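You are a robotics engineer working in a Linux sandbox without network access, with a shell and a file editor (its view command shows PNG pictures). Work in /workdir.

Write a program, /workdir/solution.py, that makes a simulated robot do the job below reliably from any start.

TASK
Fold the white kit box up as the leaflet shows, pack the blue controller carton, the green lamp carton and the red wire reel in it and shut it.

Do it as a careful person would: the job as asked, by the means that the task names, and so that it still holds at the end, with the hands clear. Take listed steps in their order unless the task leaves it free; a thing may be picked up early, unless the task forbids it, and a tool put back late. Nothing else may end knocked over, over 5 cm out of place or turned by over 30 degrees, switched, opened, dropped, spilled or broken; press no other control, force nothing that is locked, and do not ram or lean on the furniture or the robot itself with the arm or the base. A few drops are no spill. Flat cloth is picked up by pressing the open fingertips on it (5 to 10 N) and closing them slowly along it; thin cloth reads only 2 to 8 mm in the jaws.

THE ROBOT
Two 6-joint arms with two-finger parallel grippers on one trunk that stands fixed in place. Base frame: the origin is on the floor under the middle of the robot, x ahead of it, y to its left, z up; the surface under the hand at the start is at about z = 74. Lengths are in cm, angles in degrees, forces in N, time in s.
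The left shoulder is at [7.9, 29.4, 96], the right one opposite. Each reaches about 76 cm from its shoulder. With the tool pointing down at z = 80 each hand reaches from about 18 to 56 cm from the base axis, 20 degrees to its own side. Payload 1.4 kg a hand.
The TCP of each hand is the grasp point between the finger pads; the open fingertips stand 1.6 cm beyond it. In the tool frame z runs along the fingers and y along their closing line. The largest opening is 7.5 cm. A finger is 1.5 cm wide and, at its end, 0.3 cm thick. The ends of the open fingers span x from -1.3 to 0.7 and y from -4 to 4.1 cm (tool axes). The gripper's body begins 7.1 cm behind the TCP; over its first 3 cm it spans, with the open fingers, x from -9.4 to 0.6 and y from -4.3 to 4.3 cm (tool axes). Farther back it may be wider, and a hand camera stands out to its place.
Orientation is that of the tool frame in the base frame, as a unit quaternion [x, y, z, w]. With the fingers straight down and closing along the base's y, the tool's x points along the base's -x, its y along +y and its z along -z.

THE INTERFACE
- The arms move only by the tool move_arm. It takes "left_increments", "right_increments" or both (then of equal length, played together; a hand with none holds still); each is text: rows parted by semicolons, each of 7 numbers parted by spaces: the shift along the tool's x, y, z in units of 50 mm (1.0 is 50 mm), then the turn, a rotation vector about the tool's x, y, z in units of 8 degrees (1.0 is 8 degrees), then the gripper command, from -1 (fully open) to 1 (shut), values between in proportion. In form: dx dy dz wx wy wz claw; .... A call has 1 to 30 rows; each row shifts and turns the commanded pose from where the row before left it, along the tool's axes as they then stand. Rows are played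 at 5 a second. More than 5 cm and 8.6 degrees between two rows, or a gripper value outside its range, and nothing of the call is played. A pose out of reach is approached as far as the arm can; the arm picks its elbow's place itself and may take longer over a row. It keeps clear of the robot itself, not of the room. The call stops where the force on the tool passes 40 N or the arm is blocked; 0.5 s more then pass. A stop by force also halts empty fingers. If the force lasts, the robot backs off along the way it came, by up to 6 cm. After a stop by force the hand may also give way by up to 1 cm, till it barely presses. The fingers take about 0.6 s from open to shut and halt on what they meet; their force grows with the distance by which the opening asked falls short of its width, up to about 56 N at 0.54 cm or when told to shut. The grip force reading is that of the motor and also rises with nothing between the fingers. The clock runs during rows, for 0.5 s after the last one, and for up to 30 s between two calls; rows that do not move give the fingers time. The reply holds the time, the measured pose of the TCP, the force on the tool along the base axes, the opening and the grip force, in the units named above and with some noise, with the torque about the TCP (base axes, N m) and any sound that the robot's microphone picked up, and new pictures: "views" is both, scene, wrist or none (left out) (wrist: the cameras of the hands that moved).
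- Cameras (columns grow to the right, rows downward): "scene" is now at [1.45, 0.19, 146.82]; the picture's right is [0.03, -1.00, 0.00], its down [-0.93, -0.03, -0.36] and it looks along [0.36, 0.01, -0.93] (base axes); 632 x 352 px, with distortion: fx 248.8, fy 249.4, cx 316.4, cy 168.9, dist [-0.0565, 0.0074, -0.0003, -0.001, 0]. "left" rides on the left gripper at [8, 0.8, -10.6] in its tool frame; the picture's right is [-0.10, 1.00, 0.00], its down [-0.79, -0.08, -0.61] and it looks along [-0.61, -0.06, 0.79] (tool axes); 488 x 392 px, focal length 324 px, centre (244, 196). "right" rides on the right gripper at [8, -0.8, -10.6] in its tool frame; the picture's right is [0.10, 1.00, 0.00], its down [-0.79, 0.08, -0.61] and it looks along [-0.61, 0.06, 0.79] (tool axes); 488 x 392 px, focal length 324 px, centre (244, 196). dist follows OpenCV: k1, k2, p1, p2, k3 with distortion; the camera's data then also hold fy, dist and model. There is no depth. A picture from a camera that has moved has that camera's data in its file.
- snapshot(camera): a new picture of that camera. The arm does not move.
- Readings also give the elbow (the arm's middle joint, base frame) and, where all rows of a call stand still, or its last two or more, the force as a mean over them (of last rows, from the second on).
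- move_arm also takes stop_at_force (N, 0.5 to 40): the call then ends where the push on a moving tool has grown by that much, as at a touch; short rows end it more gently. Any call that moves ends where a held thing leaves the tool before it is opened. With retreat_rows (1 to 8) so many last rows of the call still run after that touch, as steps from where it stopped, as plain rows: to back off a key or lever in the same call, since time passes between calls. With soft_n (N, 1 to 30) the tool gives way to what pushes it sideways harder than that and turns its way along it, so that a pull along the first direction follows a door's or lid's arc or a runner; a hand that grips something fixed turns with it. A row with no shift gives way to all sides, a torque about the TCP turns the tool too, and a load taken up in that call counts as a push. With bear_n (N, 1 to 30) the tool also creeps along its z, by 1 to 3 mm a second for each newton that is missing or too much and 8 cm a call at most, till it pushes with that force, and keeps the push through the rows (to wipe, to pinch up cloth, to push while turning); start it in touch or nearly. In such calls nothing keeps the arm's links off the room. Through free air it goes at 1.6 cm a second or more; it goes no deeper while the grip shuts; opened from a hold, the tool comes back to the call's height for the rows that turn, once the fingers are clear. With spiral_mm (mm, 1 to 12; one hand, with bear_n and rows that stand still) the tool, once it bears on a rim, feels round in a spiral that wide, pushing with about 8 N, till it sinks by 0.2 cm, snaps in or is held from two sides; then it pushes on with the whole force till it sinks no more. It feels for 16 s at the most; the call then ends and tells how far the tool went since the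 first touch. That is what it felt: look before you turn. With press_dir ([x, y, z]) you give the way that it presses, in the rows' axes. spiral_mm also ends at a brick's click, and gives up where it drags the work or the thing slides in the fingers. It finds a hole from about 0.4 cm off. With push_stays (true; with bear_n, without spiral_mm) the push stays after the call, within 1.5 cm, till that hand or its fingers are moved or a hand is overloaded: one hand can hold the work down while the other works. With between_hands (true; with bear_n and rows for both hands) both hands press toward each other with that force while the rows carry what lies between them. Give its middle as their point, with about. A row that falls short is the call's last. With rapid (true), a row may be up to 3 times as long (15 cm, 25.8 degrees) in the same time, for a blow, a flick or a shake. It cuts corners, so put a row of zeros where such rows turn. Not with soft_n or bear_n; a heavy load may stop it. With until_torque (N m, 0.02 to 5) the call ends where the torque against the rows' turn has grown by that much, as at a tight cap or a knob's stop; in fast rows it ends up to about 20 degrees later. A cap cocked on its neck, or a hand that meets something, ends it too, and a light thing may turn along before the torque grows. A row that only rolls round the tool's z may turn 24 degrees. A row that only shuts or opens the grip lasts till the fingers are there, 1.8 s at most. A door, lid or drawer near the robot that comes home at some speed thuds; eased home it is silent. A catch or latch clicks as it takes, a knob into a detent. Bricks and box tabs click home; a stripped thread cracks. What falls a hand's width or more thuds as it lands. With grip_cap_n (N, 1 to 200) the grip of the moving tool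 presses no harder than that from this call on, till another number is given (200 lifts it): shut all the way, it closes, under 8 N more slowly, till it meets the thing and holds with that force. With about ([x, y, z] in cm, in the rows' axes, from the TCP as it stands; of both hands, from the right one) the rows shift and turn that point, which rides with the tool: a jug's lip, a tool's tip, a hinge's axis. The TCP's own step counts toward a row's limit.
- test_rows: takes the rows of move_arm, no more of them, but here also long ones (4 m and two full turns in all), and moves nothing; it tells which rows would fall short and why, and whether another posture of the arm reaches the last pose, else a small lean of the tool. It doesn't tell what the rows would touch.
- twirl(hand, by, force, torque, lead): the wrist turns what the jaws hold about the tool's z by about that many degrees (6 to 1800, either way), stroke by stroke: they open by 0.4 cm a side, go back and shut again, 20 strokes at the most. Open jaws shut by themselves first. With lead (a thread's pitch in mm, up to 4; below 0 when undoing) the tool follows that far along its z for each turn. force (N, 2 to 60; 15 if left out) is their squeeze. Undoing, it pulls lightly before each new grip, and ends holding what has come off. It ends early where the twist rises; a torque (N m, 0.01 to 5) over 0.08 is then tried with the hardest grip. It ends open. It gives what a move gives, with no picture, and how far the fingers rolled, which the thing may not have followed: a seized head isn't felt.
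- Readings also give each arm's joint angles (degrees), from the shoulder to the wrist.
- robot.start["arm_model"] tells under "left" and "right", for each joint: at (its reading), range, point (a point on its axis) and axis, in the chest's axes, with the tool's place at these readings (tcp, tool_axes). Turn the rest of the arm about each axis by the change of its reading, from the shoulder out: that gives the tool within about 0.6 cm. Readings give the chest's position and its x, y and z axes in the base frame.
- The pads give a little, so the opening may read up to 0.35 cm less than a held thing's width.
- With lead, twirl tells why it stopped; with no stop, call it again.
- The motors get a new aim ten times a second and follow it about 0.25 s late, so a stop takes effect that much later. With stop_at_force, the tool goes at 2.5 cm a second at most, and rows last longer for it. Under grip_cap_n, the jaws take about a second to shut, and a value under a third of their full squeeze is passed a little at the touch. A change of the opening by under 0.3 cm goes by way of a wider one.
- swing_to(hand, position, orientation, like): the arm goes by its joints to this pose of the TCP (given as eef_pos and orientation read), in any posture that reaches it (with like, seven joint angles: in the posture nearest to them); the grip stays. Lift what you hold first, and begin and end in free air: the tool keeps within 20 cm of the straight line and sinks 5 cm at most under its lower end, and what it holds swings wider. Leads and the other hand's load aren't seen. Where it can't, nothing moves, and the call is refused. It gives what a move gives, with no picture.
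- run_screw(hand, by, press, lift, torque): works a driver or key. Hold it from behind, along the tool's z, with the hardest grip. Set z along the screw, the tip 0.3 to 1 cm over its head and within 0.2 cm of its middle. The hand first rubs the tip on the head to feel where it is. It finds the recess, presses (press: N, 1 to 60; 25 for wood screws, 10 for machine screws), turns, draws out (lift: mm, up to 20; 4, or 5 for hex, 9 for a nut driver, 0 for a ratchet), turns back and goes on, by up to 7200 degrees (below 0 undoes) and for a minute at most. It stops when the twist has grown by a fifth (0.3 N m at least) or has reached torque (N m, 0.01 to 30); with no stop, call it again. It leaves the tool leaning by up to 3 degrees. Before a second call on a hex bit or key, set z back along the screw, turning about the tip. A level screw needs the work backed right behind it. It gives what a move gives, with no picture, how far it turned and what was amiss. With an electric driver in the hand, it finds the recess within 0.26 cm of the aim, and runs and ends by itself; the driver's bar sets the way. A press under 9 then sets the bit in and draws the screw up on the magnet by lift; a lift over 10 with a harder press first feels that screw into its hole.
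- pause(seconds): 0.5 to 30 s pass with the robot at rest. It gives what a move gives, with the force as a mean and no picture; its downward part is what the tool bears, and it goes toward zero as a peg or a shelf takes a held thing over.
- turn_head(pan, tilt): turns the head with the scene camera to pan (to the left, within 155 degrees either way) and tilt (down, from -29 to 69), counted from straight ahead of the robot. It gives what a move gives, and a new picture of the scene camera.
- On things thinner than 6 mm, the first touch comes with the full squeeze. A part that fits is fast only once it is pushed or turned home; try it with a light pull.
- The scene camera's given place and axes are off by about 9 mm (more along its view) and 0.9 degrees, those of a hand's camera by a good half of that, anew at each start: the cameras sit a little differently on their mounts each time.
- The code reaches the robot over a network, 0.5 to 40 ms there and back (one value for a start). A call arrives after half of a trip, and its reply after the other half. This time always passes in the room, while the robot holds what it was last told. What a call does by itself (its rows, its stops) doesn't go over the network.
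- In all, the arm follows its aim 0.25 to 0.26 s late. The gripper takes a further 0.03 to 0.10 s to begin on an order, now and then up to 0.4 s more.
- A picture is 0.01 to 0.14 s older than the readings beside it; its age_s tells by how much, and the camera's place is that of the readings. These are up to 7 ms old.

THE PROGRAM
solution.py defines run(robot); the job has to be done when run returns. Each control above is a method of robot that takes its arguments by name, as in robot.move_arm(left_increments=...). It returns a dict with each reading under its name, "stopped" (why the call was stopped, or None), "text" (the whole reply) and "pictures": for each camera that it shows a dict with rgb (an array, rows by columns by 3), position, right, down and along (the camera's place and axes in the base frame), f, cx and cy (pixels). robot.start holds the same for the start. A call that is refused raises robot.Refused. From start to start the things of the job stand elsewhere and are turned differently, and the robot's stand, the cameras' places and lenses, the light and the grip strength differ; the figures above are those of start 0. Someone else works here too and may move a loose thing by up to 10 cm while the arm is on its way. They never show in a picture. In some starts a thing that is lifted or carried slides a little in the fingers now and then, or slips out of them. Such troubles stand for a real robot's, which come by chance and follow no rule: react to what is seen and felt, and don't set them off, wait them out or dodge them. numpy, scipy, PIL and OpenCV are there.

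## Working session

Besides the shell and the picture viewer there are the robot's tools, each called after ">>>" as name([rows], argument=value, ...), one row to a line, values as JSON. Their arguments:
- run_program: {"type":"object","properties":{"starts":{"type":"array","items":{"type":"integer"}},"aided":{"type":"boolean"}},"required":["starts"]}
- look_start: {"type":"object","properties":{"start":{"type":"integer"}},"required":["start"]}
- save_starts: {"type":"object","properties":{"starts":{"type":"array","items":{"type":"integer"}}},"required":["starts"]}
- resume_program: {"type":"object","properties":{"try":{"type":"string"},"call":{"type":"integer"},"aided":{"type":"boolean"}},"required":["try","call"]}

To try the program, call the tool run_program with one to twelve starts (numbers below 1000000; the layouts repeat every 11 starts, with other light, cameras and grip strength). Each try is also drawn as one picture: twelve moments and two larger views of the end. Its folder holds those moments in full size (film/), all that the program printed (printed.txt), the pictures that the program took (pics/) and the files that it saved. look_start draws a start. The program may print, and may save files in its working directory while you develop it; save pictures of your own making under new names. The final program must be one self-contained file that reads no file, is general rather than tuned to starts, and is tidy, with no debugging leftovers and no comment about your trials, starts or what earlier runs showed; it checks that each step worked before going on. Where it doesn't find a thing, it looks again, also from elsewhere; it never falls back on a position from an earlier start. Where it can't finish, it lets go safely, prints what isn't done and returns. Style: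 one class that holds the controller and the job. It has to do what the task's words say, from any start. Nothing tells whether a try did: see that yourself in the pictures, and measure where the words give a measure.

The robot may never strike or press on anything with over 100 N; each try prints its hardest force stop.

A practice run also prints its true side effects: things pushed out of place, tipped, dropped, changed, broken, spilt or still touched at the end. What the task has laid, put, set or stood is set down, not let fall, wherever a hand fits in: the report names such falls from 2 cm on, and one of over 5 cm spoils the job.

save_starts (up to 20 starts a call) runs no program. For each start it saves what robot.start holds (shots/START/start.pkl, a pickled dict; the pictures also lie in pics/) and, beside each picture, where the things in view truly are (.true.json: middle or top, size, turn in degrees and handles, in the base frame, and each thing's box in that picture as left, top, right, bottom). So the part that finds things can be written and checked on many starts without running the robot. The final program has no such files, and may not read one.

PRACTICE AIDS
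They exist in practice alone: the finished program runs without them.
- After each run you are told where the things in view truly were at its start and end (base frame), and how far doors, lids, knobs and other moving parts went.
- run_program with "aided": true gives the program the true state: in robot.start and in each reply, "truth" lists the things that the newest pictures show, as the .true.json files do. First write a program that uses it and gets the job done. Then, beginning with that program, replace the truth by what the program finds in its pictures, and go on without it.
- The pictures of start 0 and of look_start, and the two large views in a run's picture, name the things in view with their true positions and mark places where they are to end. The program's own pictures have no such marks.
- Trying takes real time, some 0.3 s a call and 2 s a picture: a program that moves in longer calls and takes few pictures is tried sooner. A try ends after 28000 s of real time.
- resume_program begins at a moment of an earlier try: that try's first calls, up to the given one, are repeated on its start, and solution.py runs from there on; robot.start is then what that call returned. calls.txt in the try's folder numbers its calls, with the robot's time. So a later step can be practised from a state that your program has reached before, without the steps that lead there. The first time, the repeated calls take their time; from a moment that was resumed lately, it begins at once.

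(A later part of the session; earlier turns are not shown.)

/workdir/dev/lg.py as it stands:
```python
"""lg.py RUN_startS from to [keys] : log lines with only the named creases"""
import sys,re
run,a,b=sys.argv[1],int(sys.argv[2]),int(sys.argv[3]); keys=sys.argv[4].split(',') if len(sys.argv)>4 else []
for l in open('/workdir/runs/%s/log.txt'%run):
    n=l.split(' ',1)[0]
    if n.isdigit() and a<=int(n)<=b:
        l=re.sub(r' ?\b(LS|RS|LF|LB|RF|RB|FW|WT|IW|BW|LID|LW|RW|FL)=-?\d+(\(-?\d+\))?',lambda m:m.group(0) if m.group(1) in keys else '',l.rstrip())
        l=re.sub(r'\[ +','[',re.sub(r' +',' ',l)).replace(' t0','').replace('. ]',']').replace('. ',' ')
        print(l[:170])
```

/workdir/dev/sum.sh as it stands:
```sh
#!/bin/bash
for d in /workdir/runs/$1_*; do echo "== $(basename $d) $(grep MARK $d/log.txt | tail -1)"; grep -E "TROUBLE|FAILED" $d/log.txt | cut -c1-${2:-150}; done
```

```bash
cd /workdir; dev/sum.sh 067; grep MARK runs/067_start0/log.txt;  python3 dev/lg.py 067_start0 536 570 FW,WT,IW
```

```text
== 067_start0 
564 TROUBLE the tabs have not clicked into the floor ['fold_front', 'latch']
583 TROUBLE an ear is in the way of the inner wall ['fold_front', 'roll_over']
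640 TROUBLE the tabs have not clicked into the floor ['fold_front', 'latch']
659 TROUBLE an ear is in the way of the inner wall ['fold_front', 'roll_over']
713 TROUBLE the tabs have not clicked into the floor ['fold_front', 'latch']
716 FAILED Trouble('the tabs have not clicked into the floor') [('persist', 588), ('logged', 56), ('fold_front', 1539), ('latch', 1513)]
536 roll_over/insist l[-0.1 -4.7 3.9] F[1 -4 8] w4.1 FW=91 WT=60 IW=50 B38.6,2.2,-179
537 roll_over/insist l[-0.1 -4.8 3.4] F[1 -3 6] w3.7 FW=91 WT=60 IW=62 B38.6,2.2,-179
538 ! stopped in row 2 (left hand): the held thing left the tool; the commanded pose is now the measured one
538 roll_over/insist l[-0.1 -5.2 3.2] F[-4 0 3] w3.3 FW=90 WT=61 IW=70 B38.6,2.2,-179
539 roll_over/insist l[0 -5.1 2.8] F[2 -3 4] w3.3 r[0.3 0.6 -0.1] F[2 4 28] w0.0 FW=89 WT=64 IW=72 B38.6,2.2,-179
540 roll_over/insist l[0 -5.4 2.5] F[1 -4 6] w2.8 FW=90 WT=65 IW=80 B38.6,2.2,-179
541 ! stopped in row 1 (left hand): the held thing left the tool; the commanded pose is now the measured one
541 roll_over/insist l[0.1 -5.7 2.4] F[1 0 3] w2.5 FW=88 WT=68 IW=86 B38.6,2.2,-179
542 roll_over/insist l[0.1 -5.8 1.9] F[-1 -3 1] w2.3 r[0.3 0.6 -0.2] F[5 7 28] w0.0 FW=89 WT=71 IW=88 B38.6,2.2,-179
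543 ! stopped in row 1 (left hand): the held thing left the tool; the commanded pose is now the measured one
543 roll_over/insist l[0.1 -6 1.8] F[1 1 2] w2.0 FW=89 WT=71 IW=94 B38.6,2.2,-179
544 roll_over/insist l[-0 -6.1 1.6] F[-1 1 2] w1.7 r[0.3 0.6 -0.2] F[5 4 27] w0.0 FW=89 WT=69 IW=100 B38.6,2.2,-179
545 roll_over/insist l[0 -6.4 1.5] F[-4 1 5] w1.0 FW=90 WT=69 IW=109 B38.6,2.2,-179
546 roll_over/grip l[0.1 -6.4 1.5] F[4 -2 3] w0.8 FW=90 WT=69 IW=111 B38.6,2.2,-179
547 roll_over/grip l[0 -6.5 1.5] F[1 0 4] w0.8 FW=90 WT=69 IW=111 B38.6,2.2,-179
548 fold_front/lift_off r[0.1 0.3 0.5] F[-2 -1 0] w0.0 FW=90 WT=69 IW=111 B38.6,2.2,-179
549 fold_front/lift_off r[0.2 1.9 5.7] F[-1 -1 -1] w0.0 FW=90 WT=69 IW=111 B38.6,2.2,-179
550 retire/travel FW=90 WT=69 IW=111 B38.6,2.2,-179
551 latch/grip l[0.1 -6.4 1.5] F[-1 1 4] w0.8 FW=90 WT=69 IW=111 B38.6,2.2,-179
552 latch/insist l[-0.1 -5.7 1.6] F[3 -1 3] w0.9 FW=90 WT=70 IW=110 B38.7,1.5,-180
553 latch/insist l[-0 -5.4 1.7] F[0 -2 6] w1.0 FW=90 WT=71 IW=109 B38.8,1.2,180 t1
554 latch/insist l[-0 -5.5 1.8] F[2 -5 9] w1.1 FW=90 WT=72 IW=108 B38.8,1.1,180 t2
555 latch/insist l[0.1 -5.6 1.7] F[-5 0 9] w1.4 FW=90 WT=74 IW=106 B38.7,1.1,-180 t1
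556 latch/insist l[0.4 -6.5 1.4] F[-1 0 1] w0.9 FW=90 WT=73 IW=107 B38.3,2.3,-179
557 latch/insist l[0.4 -6.6 1.4] F[-3 1 4] w0.9 FW=90 WT=72 IW=108 B38.3,2.3,-179 t3
558 latch/insist l[-0 -5.4 1.7] F[4 -2 4] w0.9 FW=90 WT=72 IW=108 B38.6,1.0,179 t2
559 latch/insist l[-0 -5.1 1.9] F[-1 -2 10] w1.1 FW=90 WT=73 IW=107 B38.7,0.7,179 t3
560 latch/insist l[0.1 -5.2 1.8] F[0 -3 10] w1.4 FW=90 WT=75 IW=106 B38.6,0.7,179 t2
561 fold_front/latch l[0.4 -6.5 1.3] F[-3 2 0] w0.9 FW=90 WT=72 IW=108 B38.2,2.3,-179
562 latch/grip l[0.2 -6.5 1.3] F[-2 0 0] w2.6 FW=90 WT=70 IW=109 B38.2,2.3,-179
563 fold_front/latch l[-0.1 -6.3 5] F[-1 0 -1] w2.6 FW=90 WT=70 IW=109 B38.2,2.3,-179
564 fold_front/latch l[-0.6 -6.1 11.9] F[-1 0 -1] w2.6 FW=90 WT=70 IW=109 B38.2,2.3,-179
564 TROUBLE the tabs have not clicked into the floor ['fold_front', 'latch']
564 <lambda> l[-0.6 -6.1 11.9] F[-1 0 -1] w2.6 FW=90 WT=70 IW=109 B38.2,2.3,-179
565 back_off/withdraw l[-0.4 -6.2 12.1] F[1 -1 -1] w2.6 FW=90 WT=70 IW=109 B38.2,2.3,-179
566 back_off/withdraw FW=90 WT=70 IW=109 B38.2,2.3,-179
567 retire/travel FW=90 WT=70 IW=109 B38.2,2.3,-179
568 look 0.81 box [37.5 2.1 -179.1] err [-0.7 -0.2 -0.1] FW=89 WT=48(70) IW=65(109)
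569 retire/travel FW=90 WT=70 IW=109 B38.2,2.3,-179
570 approach/travel r[0.1 1.8 8.3] F[3 0 1] w0.0 FW=90 WT=70 IW=109 B38.2,2.3,-179
```

```bash
cd /workdir; ls; wc -l src/*.py; cat src/f_wall.py
```

```text
dev
pics
runs
shots
solution.py
src
start0
tmp
  355 src/a_head.py
  261 src/b_motion.py
  382 src/c_vision.py
  170 src/d_items.py
  242 src/e_fold.py
  131 src/f_wall.py
   56 src/g_pack.py
  113 src/h_lid.py
   32 src/y_job.py
 1742 total
    # ---------------------------------------------------------------- the double front wall

    def raise_wall(self, hand):
        """Stand the front wall up by the edge of the inner wall, and let it sink half way back."""
        hinge, out, along = self.crease('front wall')

        def arc(angle, radius=None):
            radius = radius or np.interp(angle, [0, 30, 100], [9.5, 9, 8.8])
            lean = np.interp(angle, [0, 40, 70, 100], [42, 38, 25, 15])
            return hinge + radius * raised(out, angle), tool(along, out, lean)

        self.slip_under(hand, 'inner wall', 1.1)
        self.bend['front wall'], self.working = 42, {'front wall': (0, 70), 'inner wall': (0, 50)}
        self.go(hand, *[arc(angle) for angle in range(10, 101, 10)], step=0.7, angle=4, wait=3)
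        self.go(hand, *[arc(angle) for angle in (85, 70, 55, 42)], arc(42, 12.5), step=1)
        self.go(hand, (hinge + 9 * out + 14 * Z, tool(along, out, 15)))
        self.look(hand)
        if self.bend['front wall'] < 25:
            raise Trouble('the front wall has not come up')

    def form_top(self, hand):
        """Crease the narrow wall top: grip down to the front wall, lower it and turn the hand up."""
        hinge, out, along = self.crease('front wall')

        def astride(angle, lean, back=0):
            inner = hinge + 4.3 * raised(out, angle) + CARD / 2 * raised(out, angle + 90)
            width = (hinge + 5.1 * raised(out, angle) - inner) @ raised(out, -lean) + CARD / 2
            R = tool(along, out, lean)
            return inner + width / 2 * raised(out, -lean) - back * R[:, 2], R

        rest = self.bend['front wall']
        lean = 83 - rest
        self.travel({hand: (*astride(rest, lean, 8.5), 3)}, height=11)
        hinge += self.settle(hand, *astride(rest, lean, 7.5))
        self.go(hand, astride(rest, lean), step=1.2, wait=1)
        self.grip(hand, 0, 30)
        self.working = {'front wall': (0, 70), 'wall top': (0, 75)}
        for angle, lean, force in ((30, lean, 5), (22, lean, 9), (15, 40, 10), (13, 28, 10), (12, 15, 10),
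                                   (11, 2, 10), (10, -10, 10)):
            self.insist(hand, self.pushing(hand, *astride(angle, lean), -force * Z), step=0.5, angle=3)
        self.call('pause', seconds=2)
        self.go(hand, astride(20, -5), astride(35, 0), step=0.7, angle=4)
        self.grip(hand, 3)
        self.bend.update({'front wall': 27, 'wall top': 45, 'inner wall': 17})
        self.go(hand, astride(42, -5, 3), astride(42, -10, 8), step=1.2)
        self.go(hand, (hinge + 9 * out + 14 * Z, tool(along, out, 15)))
        self.look(hand)
        if self.bend['wall top'] < 25:
            raise Trouble('the wall top is not creased')

    def roll_over(self, hand):
        """Stand the front wall up with the outer finger, and roll the inner wall in with the other."""
        hinge, out, along = self.crease('front wall')

        def standing(angle, width=OPEN, back=0):
            R = tool(along, out, 42)
            outer = hinge + 4.2 * raised(out, angle) - CARD / 2 * raised(out, angle + 90) - back * R[:, 2]
            push = 0.06 * angle * raised(out, angle + 90) * (angle > rest)
            return (*self.pushing(hand, outer - width / 2 * raised(out, -42), R, push, outer), width)

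        def hook(roll):
            inner = (hinge + 5.1 * Z + 0.7 * raised(out, 90 + np.interp(roll, [60, 120, 180], [45, 85, 90]))
                     + np.interp(roll, [90, 180], [3.3, 3.9]) * raised(out, 90 + roll) + CARD / 2 * raised(out, roll))
            lean = np.interp(roll, [70, 90, 150], [42, 25, 0])
            width = ((hinge - inner) @ out + CARD / 2) / cos(lean)
            push = np.interp(roll, [70, 140], [-5, 0]) * out
            return (*self.pushing(hand, inner + width / 2 * raised(out, -lean), tool(along, out, lean), push), width)

        rest = min(self.bend['front wall'], 60) - 5
        p, R = hinge + 12 * out + 13 * Z, tool(along, out, 42)
        self.travel({hand: (p, R, OPEN)}, height=13)
        hinge += self.settle(hand, *standing(rest, back=7)[:2])
        self.go(hand, *[standing(angle) for angle in np.linspace(rest, 90, 7)], step=1, wait=1)
        self.go(hand, *[standing(90, width) for width in (7, 6.5, 6, 5.5, 5)])
        self.bend.update({'front wall': 48, 'wall top': 48, 'inner wall': 30})
        self.working = {'front wall': (0, 97), 'inner wall': (12, 70)}
        for roll in range(70, 181, 10):
            self.insist(hand, hook(roll), step=0.6, angle=5, grip_cap_n=30)
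            if roll < 150 and self.force(hand)[2] > 18:
                raise Trouble('an ear is in the way of the inner wall')
        self.grip(hand, 0, 30)
        for _ in range(8):
            if self.force(hand)[2] < 1.5 or self.width(hand) < 1.1:
                break
            p, R = self.aim(hand)
            self.go(hand, (p + 0.3 * Z, R), wait=3)
        self.grip(hand, 0, 45)
        self.bend['inner wall'] = 55

    def latch(self, hand):
        """Rock the clamped double wall inward till its tabs click into the floor."""
        _, out, along = self.crease('front wall')
        self.grip(hand, 0, 25)
        p = self.aim(hand)[0]
        for lean in (-4, -8, -12, -15, 0, 5, -8, -14, -18):
            if self.heard.count('click') < 2:
                self.insist(hand, (p, tool(along, out, lean)), wait=3)
        self.go(hand, (p, tool(along)), wait=2)
        self.grip(hand, 2.6)
        self.go(hand, (p + 4 * Z, tool(along)), step=1)
        self.go(hand, (p + 11 * Z, tool(along)))
        if 'click' not in self.heard:
            raise Trouble('the tabs have not clicked into the floor')
        self.bend.update({'front wall': 90, 'wall top': 79, 'inner wall': 100})
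        self.working = {'front wall': (0, 97)}
        self.call('pause', seconds=4)
        self.look(hand, moved=1)
        if self.bend['front wall'] < 75:
            self.bend.update({'wall top': 48, 'inner wall': 55})
            raise Trouble('the front wall has sprung open')
        self.bend.update({'front wall': 90, 'left front ear': 90, 'right front ear': 90})

    def fold_front(self):
        hand, holder = 'left', 'right'
        self.station(LID_TO_RIGHT, 3)
        flat = self.bend['front wall'] < 25 and self.bend['wall top'] < 25
        for _ in range(4):
            if flat and self.bend['inner wall'] < 10:
                self.pinch(hand, 'inner wall')
        self.retire(hand)
        self.hold(holder, (0, 0.4, CARD), 24, 29)
        if flat:
            self.raise_wall(hand)
        if self.bend['wall top'] < 25:
            self.form_top(hand)
        self.heard = ''
        self.roll_over(hand)
        self.lift_off(holder)
        self.latch(hand)
        self.retire(hand)
```

```bash
cd /workdir; cat src/b_motion.py
```

```text
class KitBoxPacker:
    """Controller of both arms and all cameras, and the steps of the job."""

    def __init__(self, robot):
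        self.robot = robot
        self.read = dict(robot.start)
        self.nominal = {hand: self.read_arm(hand) for hand in HANDS}
        self.arm = dict(self.nominal)
        self.head = np.zeros(6)
        self.q, self.sent = {}, {}
        for hand in HANDS:
            self.resync(hand)
        self.jaws = {hand: OPEN for hand in HANDS}
        self.lead = {hand: np.zeros(3) for hand in HANDS}
        self.heard = ''
        self.colours, self.tips, self.sightings = {}, {}, []
        self.box = None
        self.bend = {name: 0.0 for name in CREASES}
        self.working = {}  # the creases being worked on, each with the range of its bend
        self.items, self.loose = {}, set(ITEMS)
        self.carrying = self.reel_end = None
        self.table_edge = self.leaflet = None

    # ---------------------------------------------------------------- the arms

    def read_arm(self, hand):
        model, chest = self.read['arm_model'][hand], vec(*self.read['chest position'])
        axes = Rotation.from_matrix(np.array(model['tool_axes']).T).as_matrix()
        low, high = np.array(model['range'])[JOINTS].T
        (p, R), camera = self.reading(hand), camera_of(self.read['pictures'][hand])
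        return SimpleNamespace(
            at=np.array(model['at'])[JOINTS], low=low + 1, high=high - 1,
            point=np.array(model['point'])[JOINTS] + chest,
            axis=np.array([unit(model['axis'][j]) for j in JOINTS]),
            tip=model['tcp'] + chest + TIP * axes[:, 2], axes=axes,
            eye=(camera.p - p) @ R, eye_axes=R.T @ camera.R)

    def call(self, control, **arguments):
        try:
            reply = getattr(self.robot, control)(**arguments)
        except self.robot.Refused as refusal:
            raise Trouble(f'{control} was refused: {refusal}') from refusal
        self.read.update(reply)
        self.heard += ''.join(row for row in reply['text'].split('\n') if row.startswith('heard'))
        return reply

    def reading(self, hand):
        R = Rotation.from_quat(self.read[hand + '_orientation']).as_matrix()
        return self.read[hand + '_eef_pos'] + TIP * R[:, 2], R

    def joints(self, hand):
        return np.array(self.read[hand + '_joint angles'])[JOINTS]

    def force(self, hand):
        return vec(*self.read[hand + '_ft_force'])

    def width(self, hand):
        return self.read[hand + '_width']

    def pose(self, hand):
        """Where the hand really is."""
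        return forward(self.arm[hand], self.joints(hand))[:2]

    def aim(self, hand):
        """Where the hand has been told to be."""
        return forward(self.arm[hand], self.q[hand])[:2]

    def resync(self, hand):
        """Count further rows from where the hand is, as the robot does after a stop."""
        self.q[hand], self.sent[hand] = self.joints(hand), self.reading(hand)

    def solve(self, hand, p, R):
        """Joint angles for a pose, with the elbow up, or None."""
        azimuth = heading(p - self.arm[hand].point[0])
        roll = SIDE[hand] * wrap(heading(R[:, 0]) - azimuth - 180)
        if abs(roll) > 135:
            return None
        return inverse(self.arm[hand], p, R, vec(-SIDE[hand] * azimuth, 40, 80, 45, 90, roll))

    def reachable(self, hand, poses, opening=0.0):
        """How many of these poses the hand can take one after the other, clear of the stand."""
        corners = np.array([(x, way * (opening / 2 + y), z) for way in (1, -1) for x, y, z in
                            ((0.6, 0.3, 0), (0.6, 2.6, -8.7), (-9.4, 2.6, -8.7), (7.5, 0, -12))])
        q = None
        for count, (p, R, *_) in enumerate(poses):
            q = self.solve(hand, p, R) if q is None else inverse(self.arm[hand], p, R, q)
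            if q is None or abs(q[5]) > 113:
                return count
            if p[0] < STAND + 14 and any(tip[0] + (corners @ axes[0]).min() < STAND for tip, axes in
                                         ((p, R), forward(self.nominal[hand], q)[:2])):
                return count
        return len(poses)

    def plan(self, hand, path, step=3.5, angle=7.5, after=None):
        """Joint angles and jaw openings, row by row, through poses (p, R) or (p, R, opening)."""
        q, jaws = after or (self.q[hand], self.jaws[hand])
        (p, R), plan = forward(self.arm[hand], q)[:2], []
        for to, axes, *opening in path:
            jaws = opening[0] if opening else jaws
            swing = to_rotvec(R.T @ axes)
            count = int(max(1, np.ceil(norm(to - p) / step), np.ceil(norm(swing) / angle)))
            for part in np.arange(1, count + 1) / count:
                q = inverse(self.arm[hand], p + (to - p) * part, R @ from_rotvec(swing * part), q)
                if q is None:
                    raise Trouble(f'the {hand} hand cannot reach {to.round(1)}')
                plan.append((q, jaws))
            p, R = to, axes
        return plan

    def play(self, plans, wait=0, **options):
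        """Send the planned rows. Tells whether all of them were played."""
        count = max(map(len, plans.values())) + wait
        for first in range(0, count, 30):
            texts = {}
            for hand, plan in plans.items():
                rows = []
                for index in range(first, min(first + 30, count)):
                    self.q[hand], self.jaws[hand] = plan[min(index, len(plan) - 1)]
                    (p, R), (to, axes) = self.sent[hand], forward(self.nominal[hand], self.q[hand])[:2]
                    shift = (to - TIP * axes[:, 2] - p + TIP * R[:, 2]) @ R
                    claw = np.clip(1 - 2 * self.jaws[hand] / OPEN, -1, 1)
                    rows.append(' '.join(f'{value:.5f}' for value in
                                         (*shift / 5, *to_rotvec(R.T @ axes) / 8, claw)))
                    self.sent[hand] = to, axes
                texts[hand + '_increments'] = ';'.join(rows)
            reply = self.call('move_arm', **texts, **options)
            if self.slipped():
                self.carrying = None
            if reply['stopped'] or 'out of reach' in reply['text']:
                for hand in HANDS if reply['stopped'] else plans:
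                    self.resync(hand)
                return False
        return True

    def move(self, paths, step=3.5, angle=7.5, **options):
        plans = {hand: self.plan(hand, path, step, angle) for hand, path in paths.items()}
        return self.play(plans, **options)

    def go(self, hand, *path, **options):
        """Take one hand through these poses; a stop on the way is trouble."""
        if not self.move({hand: path}, **options):
            raise Trouble(f'the {hand} hand was stopped: {self.read["stopped"] or "out of reach"}')

    def insist(self, hand, pose, **options):
        """Go to a pose; where a panel springs out of the fingers on the way, both hands carry on."""
        other = self.aim(OTHER[hand])
        if not self.move({hand: [pose]}, **options):
            if not self.slipped():
                raise Trouble(f'the {hand} hand was stopped: {self.read["stopped"] or "out of reach"}')
            self.move({hand: [pose], OTHER[hand]: [other]}, **options)

    def slipped(self):
        return 'left the tool' in (self.read['stopped'] or '')

    def grip(self, hand, opening, force=200):
        self.go(hand, (*self.aim(hand), opening), wait=1 if opening else 5, grip_cap_n=force)

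    def settle(self, hand, p, R):
        """Go to a pose in free air, making up for friction. Returns what had to be added for that."""
        self.go(hand, (p, R), wait=1)
        miss = p - self.pose(hand)[0]
        fix = 0.8 * miss * min(1, 1 / norm(miss)) * (norm(miss) > 0.2)
        if fix.any():
            self.go(hand, (p + fix, R), wait=1)
        return fix

    def route(self, hand, p, R, opening, height):
        """Plan the way up to this height above the table, across by the joints, and down."""
        def above(point, x=0):
            return vec(max(x, point[0]), point[1], max(TABLE + height, point[2]))

        start, axes = self.aim(hand)
        plan = self.plan(hand, [(above(start), axes), (above(start, STAND + 11), axes)])
        first, last = plan[-1][0], self.solve(hand, above(p, STAND + 11), R)
        if last is None:
            raise Trouble(f'the {hand} hand cannot reach {above(p).round(1)}')
        poses = [forward(self.arm[hand], q)[:2] for q in np.linspace(first, last, 13)]
        pace = max(max(norm(b[0] - a[0]) / 4, norm(to_rotvec(a[1].T @ b[1])) / 7.5)
                   for a, b in zip(poses, poses[1:]))
        for q in np.linspace(first, last, int(12 * pace) + 2)[1:]:
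            tip, axes = forward(self.arm[hand], q)[:2]
            lifted = inverse(self.arm[hand], above(tip), axes, q)
            plan.append((q if lifted is None else lifted, opening))
        return plan + self.plan(hand, [(above(p), R), (p, R)], after=plan[-1])

    def travel(self, goals, height=10, **options):
        """Take each hand to its goal (p, R, opening), over everything on the table."""
        plans = {hand: self.route(hand, *goal, height) for hand, goal in goals.items()}
        self.lead.update({hand: np.zeros(3) for hand in goals})
        if not self.play(plans, wait=1, **options):
            raise Trouble(f'a hand was stopped on its way: {self.read["stopped"] or "out of reach"}')

    def home(self, hand):
        return vec(32, 32 * SIDE[hand], TABLE + 17), tool(-X), self.jaws[hand]

    def retire(self, *hands):
        self.travel({hand: self.home(hand) for hand in hands}, grip_cap_n=200)

    def back_off(self):
        """Put back an item that is carried, let go of the box and take both hands aside."""
        with suppress(Trouble):
            self.put_back()
        for hand in sorted(HANDS, key=lambda hand: -self.pose(hand)[0][2]):
            with suppress(Trouble):
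                self.withdraw(hand)
        for hand in 2 * sorted(HANDS, key=lambda hand: -SIDE[hand] * self.pose(hand)[0][1]):
            if norm(self.pose(hand)[0] - self.home(hand)[0]) > 2:
                with suppress(Trouble):
                    self.retire(hand)

    def put_back(self):
        if self.carrying:
            (hand, p, R), self.carrying = self.carrying, None
            if self.width(hand) > 3:
                self.travel({hand: (p + 1.5 * Z, R, 0)}, height=7.5)
                self.release(hand, p, R)

    def withdraw(self, hand):
        """Let go of whatever a hand holds or presses, and draw the fingers back out of the box."""
        p, R = self.pose(hand)
        if p[2] < TABLE + 15:
            opening = min(OPEN, self.width(hand) + 1.5 * (self.width(hand) > self.jaws[hand] + 0.1))
            self.move({hand: [(p + 0.3 * Z, R, opening)]}, step=1.5, wait=3)
            for length in (8, 5, 3):
                if self.reachable(hand, [(p - length * R[:, 2], R)]):
                    self.move({hand: [(p - length * R[:, 2], R)]}, step=1.5)
                    break

    def persist(self, action, *arguments, tries=5):
        """Do a step; after trouble, back off and begin it again with a new look."""
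        for left in reversed(range(tries)):
            try:
                return action(*arguments)
            except Trouble:
                self.back_off()
                if not left:
                    raise

    def pushing(self, hand, p, R, force, contact=None):
        """The pose to ask for so that the soft arm, held back at (p, R), pushes with this force."""
        q = inverse(self.arm[hand], p, R, self.q[hand])
        if q is None:
            raise Trouble(f'the {hand} hand cannot reach {p.round(1)}')
        _, _, *joints = forward(self.arm[hand], q)
        torques = jacobian(p if contact is None else contact, *joints)[:3].T @ force / 100
        return forward(self.arm[hand], q + np.degrees(torques / STIFFNESS))[:2]

    def press(self, hand, p, R, force, contact=None):
        """Press down on a surface at p. Returns the push that has to be asked for to get that."""
        self.go(hand, (p, R), step=0.7)
        asked = 0
        for _ in range(5):
            missing = force - self.force(hand)[2]
            if abs(missing) < 2.5:
                break
            asked += 0.7 * missing
            self.go(hand, self.pushing(hand, p, R, -asked * Z, contact), step=0.5)
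            if self.pose(hand)[0][2] < p[2] - 1.3:
                raise Trouble(f'the {hand} hand finds nothing to press on')
        return asked

Robot plate edge x~16.6 (with margin), top z~83; check is in the READING frame. Fingers (open) must stay x>17, camera x>13. Near items: press-drag outward first.
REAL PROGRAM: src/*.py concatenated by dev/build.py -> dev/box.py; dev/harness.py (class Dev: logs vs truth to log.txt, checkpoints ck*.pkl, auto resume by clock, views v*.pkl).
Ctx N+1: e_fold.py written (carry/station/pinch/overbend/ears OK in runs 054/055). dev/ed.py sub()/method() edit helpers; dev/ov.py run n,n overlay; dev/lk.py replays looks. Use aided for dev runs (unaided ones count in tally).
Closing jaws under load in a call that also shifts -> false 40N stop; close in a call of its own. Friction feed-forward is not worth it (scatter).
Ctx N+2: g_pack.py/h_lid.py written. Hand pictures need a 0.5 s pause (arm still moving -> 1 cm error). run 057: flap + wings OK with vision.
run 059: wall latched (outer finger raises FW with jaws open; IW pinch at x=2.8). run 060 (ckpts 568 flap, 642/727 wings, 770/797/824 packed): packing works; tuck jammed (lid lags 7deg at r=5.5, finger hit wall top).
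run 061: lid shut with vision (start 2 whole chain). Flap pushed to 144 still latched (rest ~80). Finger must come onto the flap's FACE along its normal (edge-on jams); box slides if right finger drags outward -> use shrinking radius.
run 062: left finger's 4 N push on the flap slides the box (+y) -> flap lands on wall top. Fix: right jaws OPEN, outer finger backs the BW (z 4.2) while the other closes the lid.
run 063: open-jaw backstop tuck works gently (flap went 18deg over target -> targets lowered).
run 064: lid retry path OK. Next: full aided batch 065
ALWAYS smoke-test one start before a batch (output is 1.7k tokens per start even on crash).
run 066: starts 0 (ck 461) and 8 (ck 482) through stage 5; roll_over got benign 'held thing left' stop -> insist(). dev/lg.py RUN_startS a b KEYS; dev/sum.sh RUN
```

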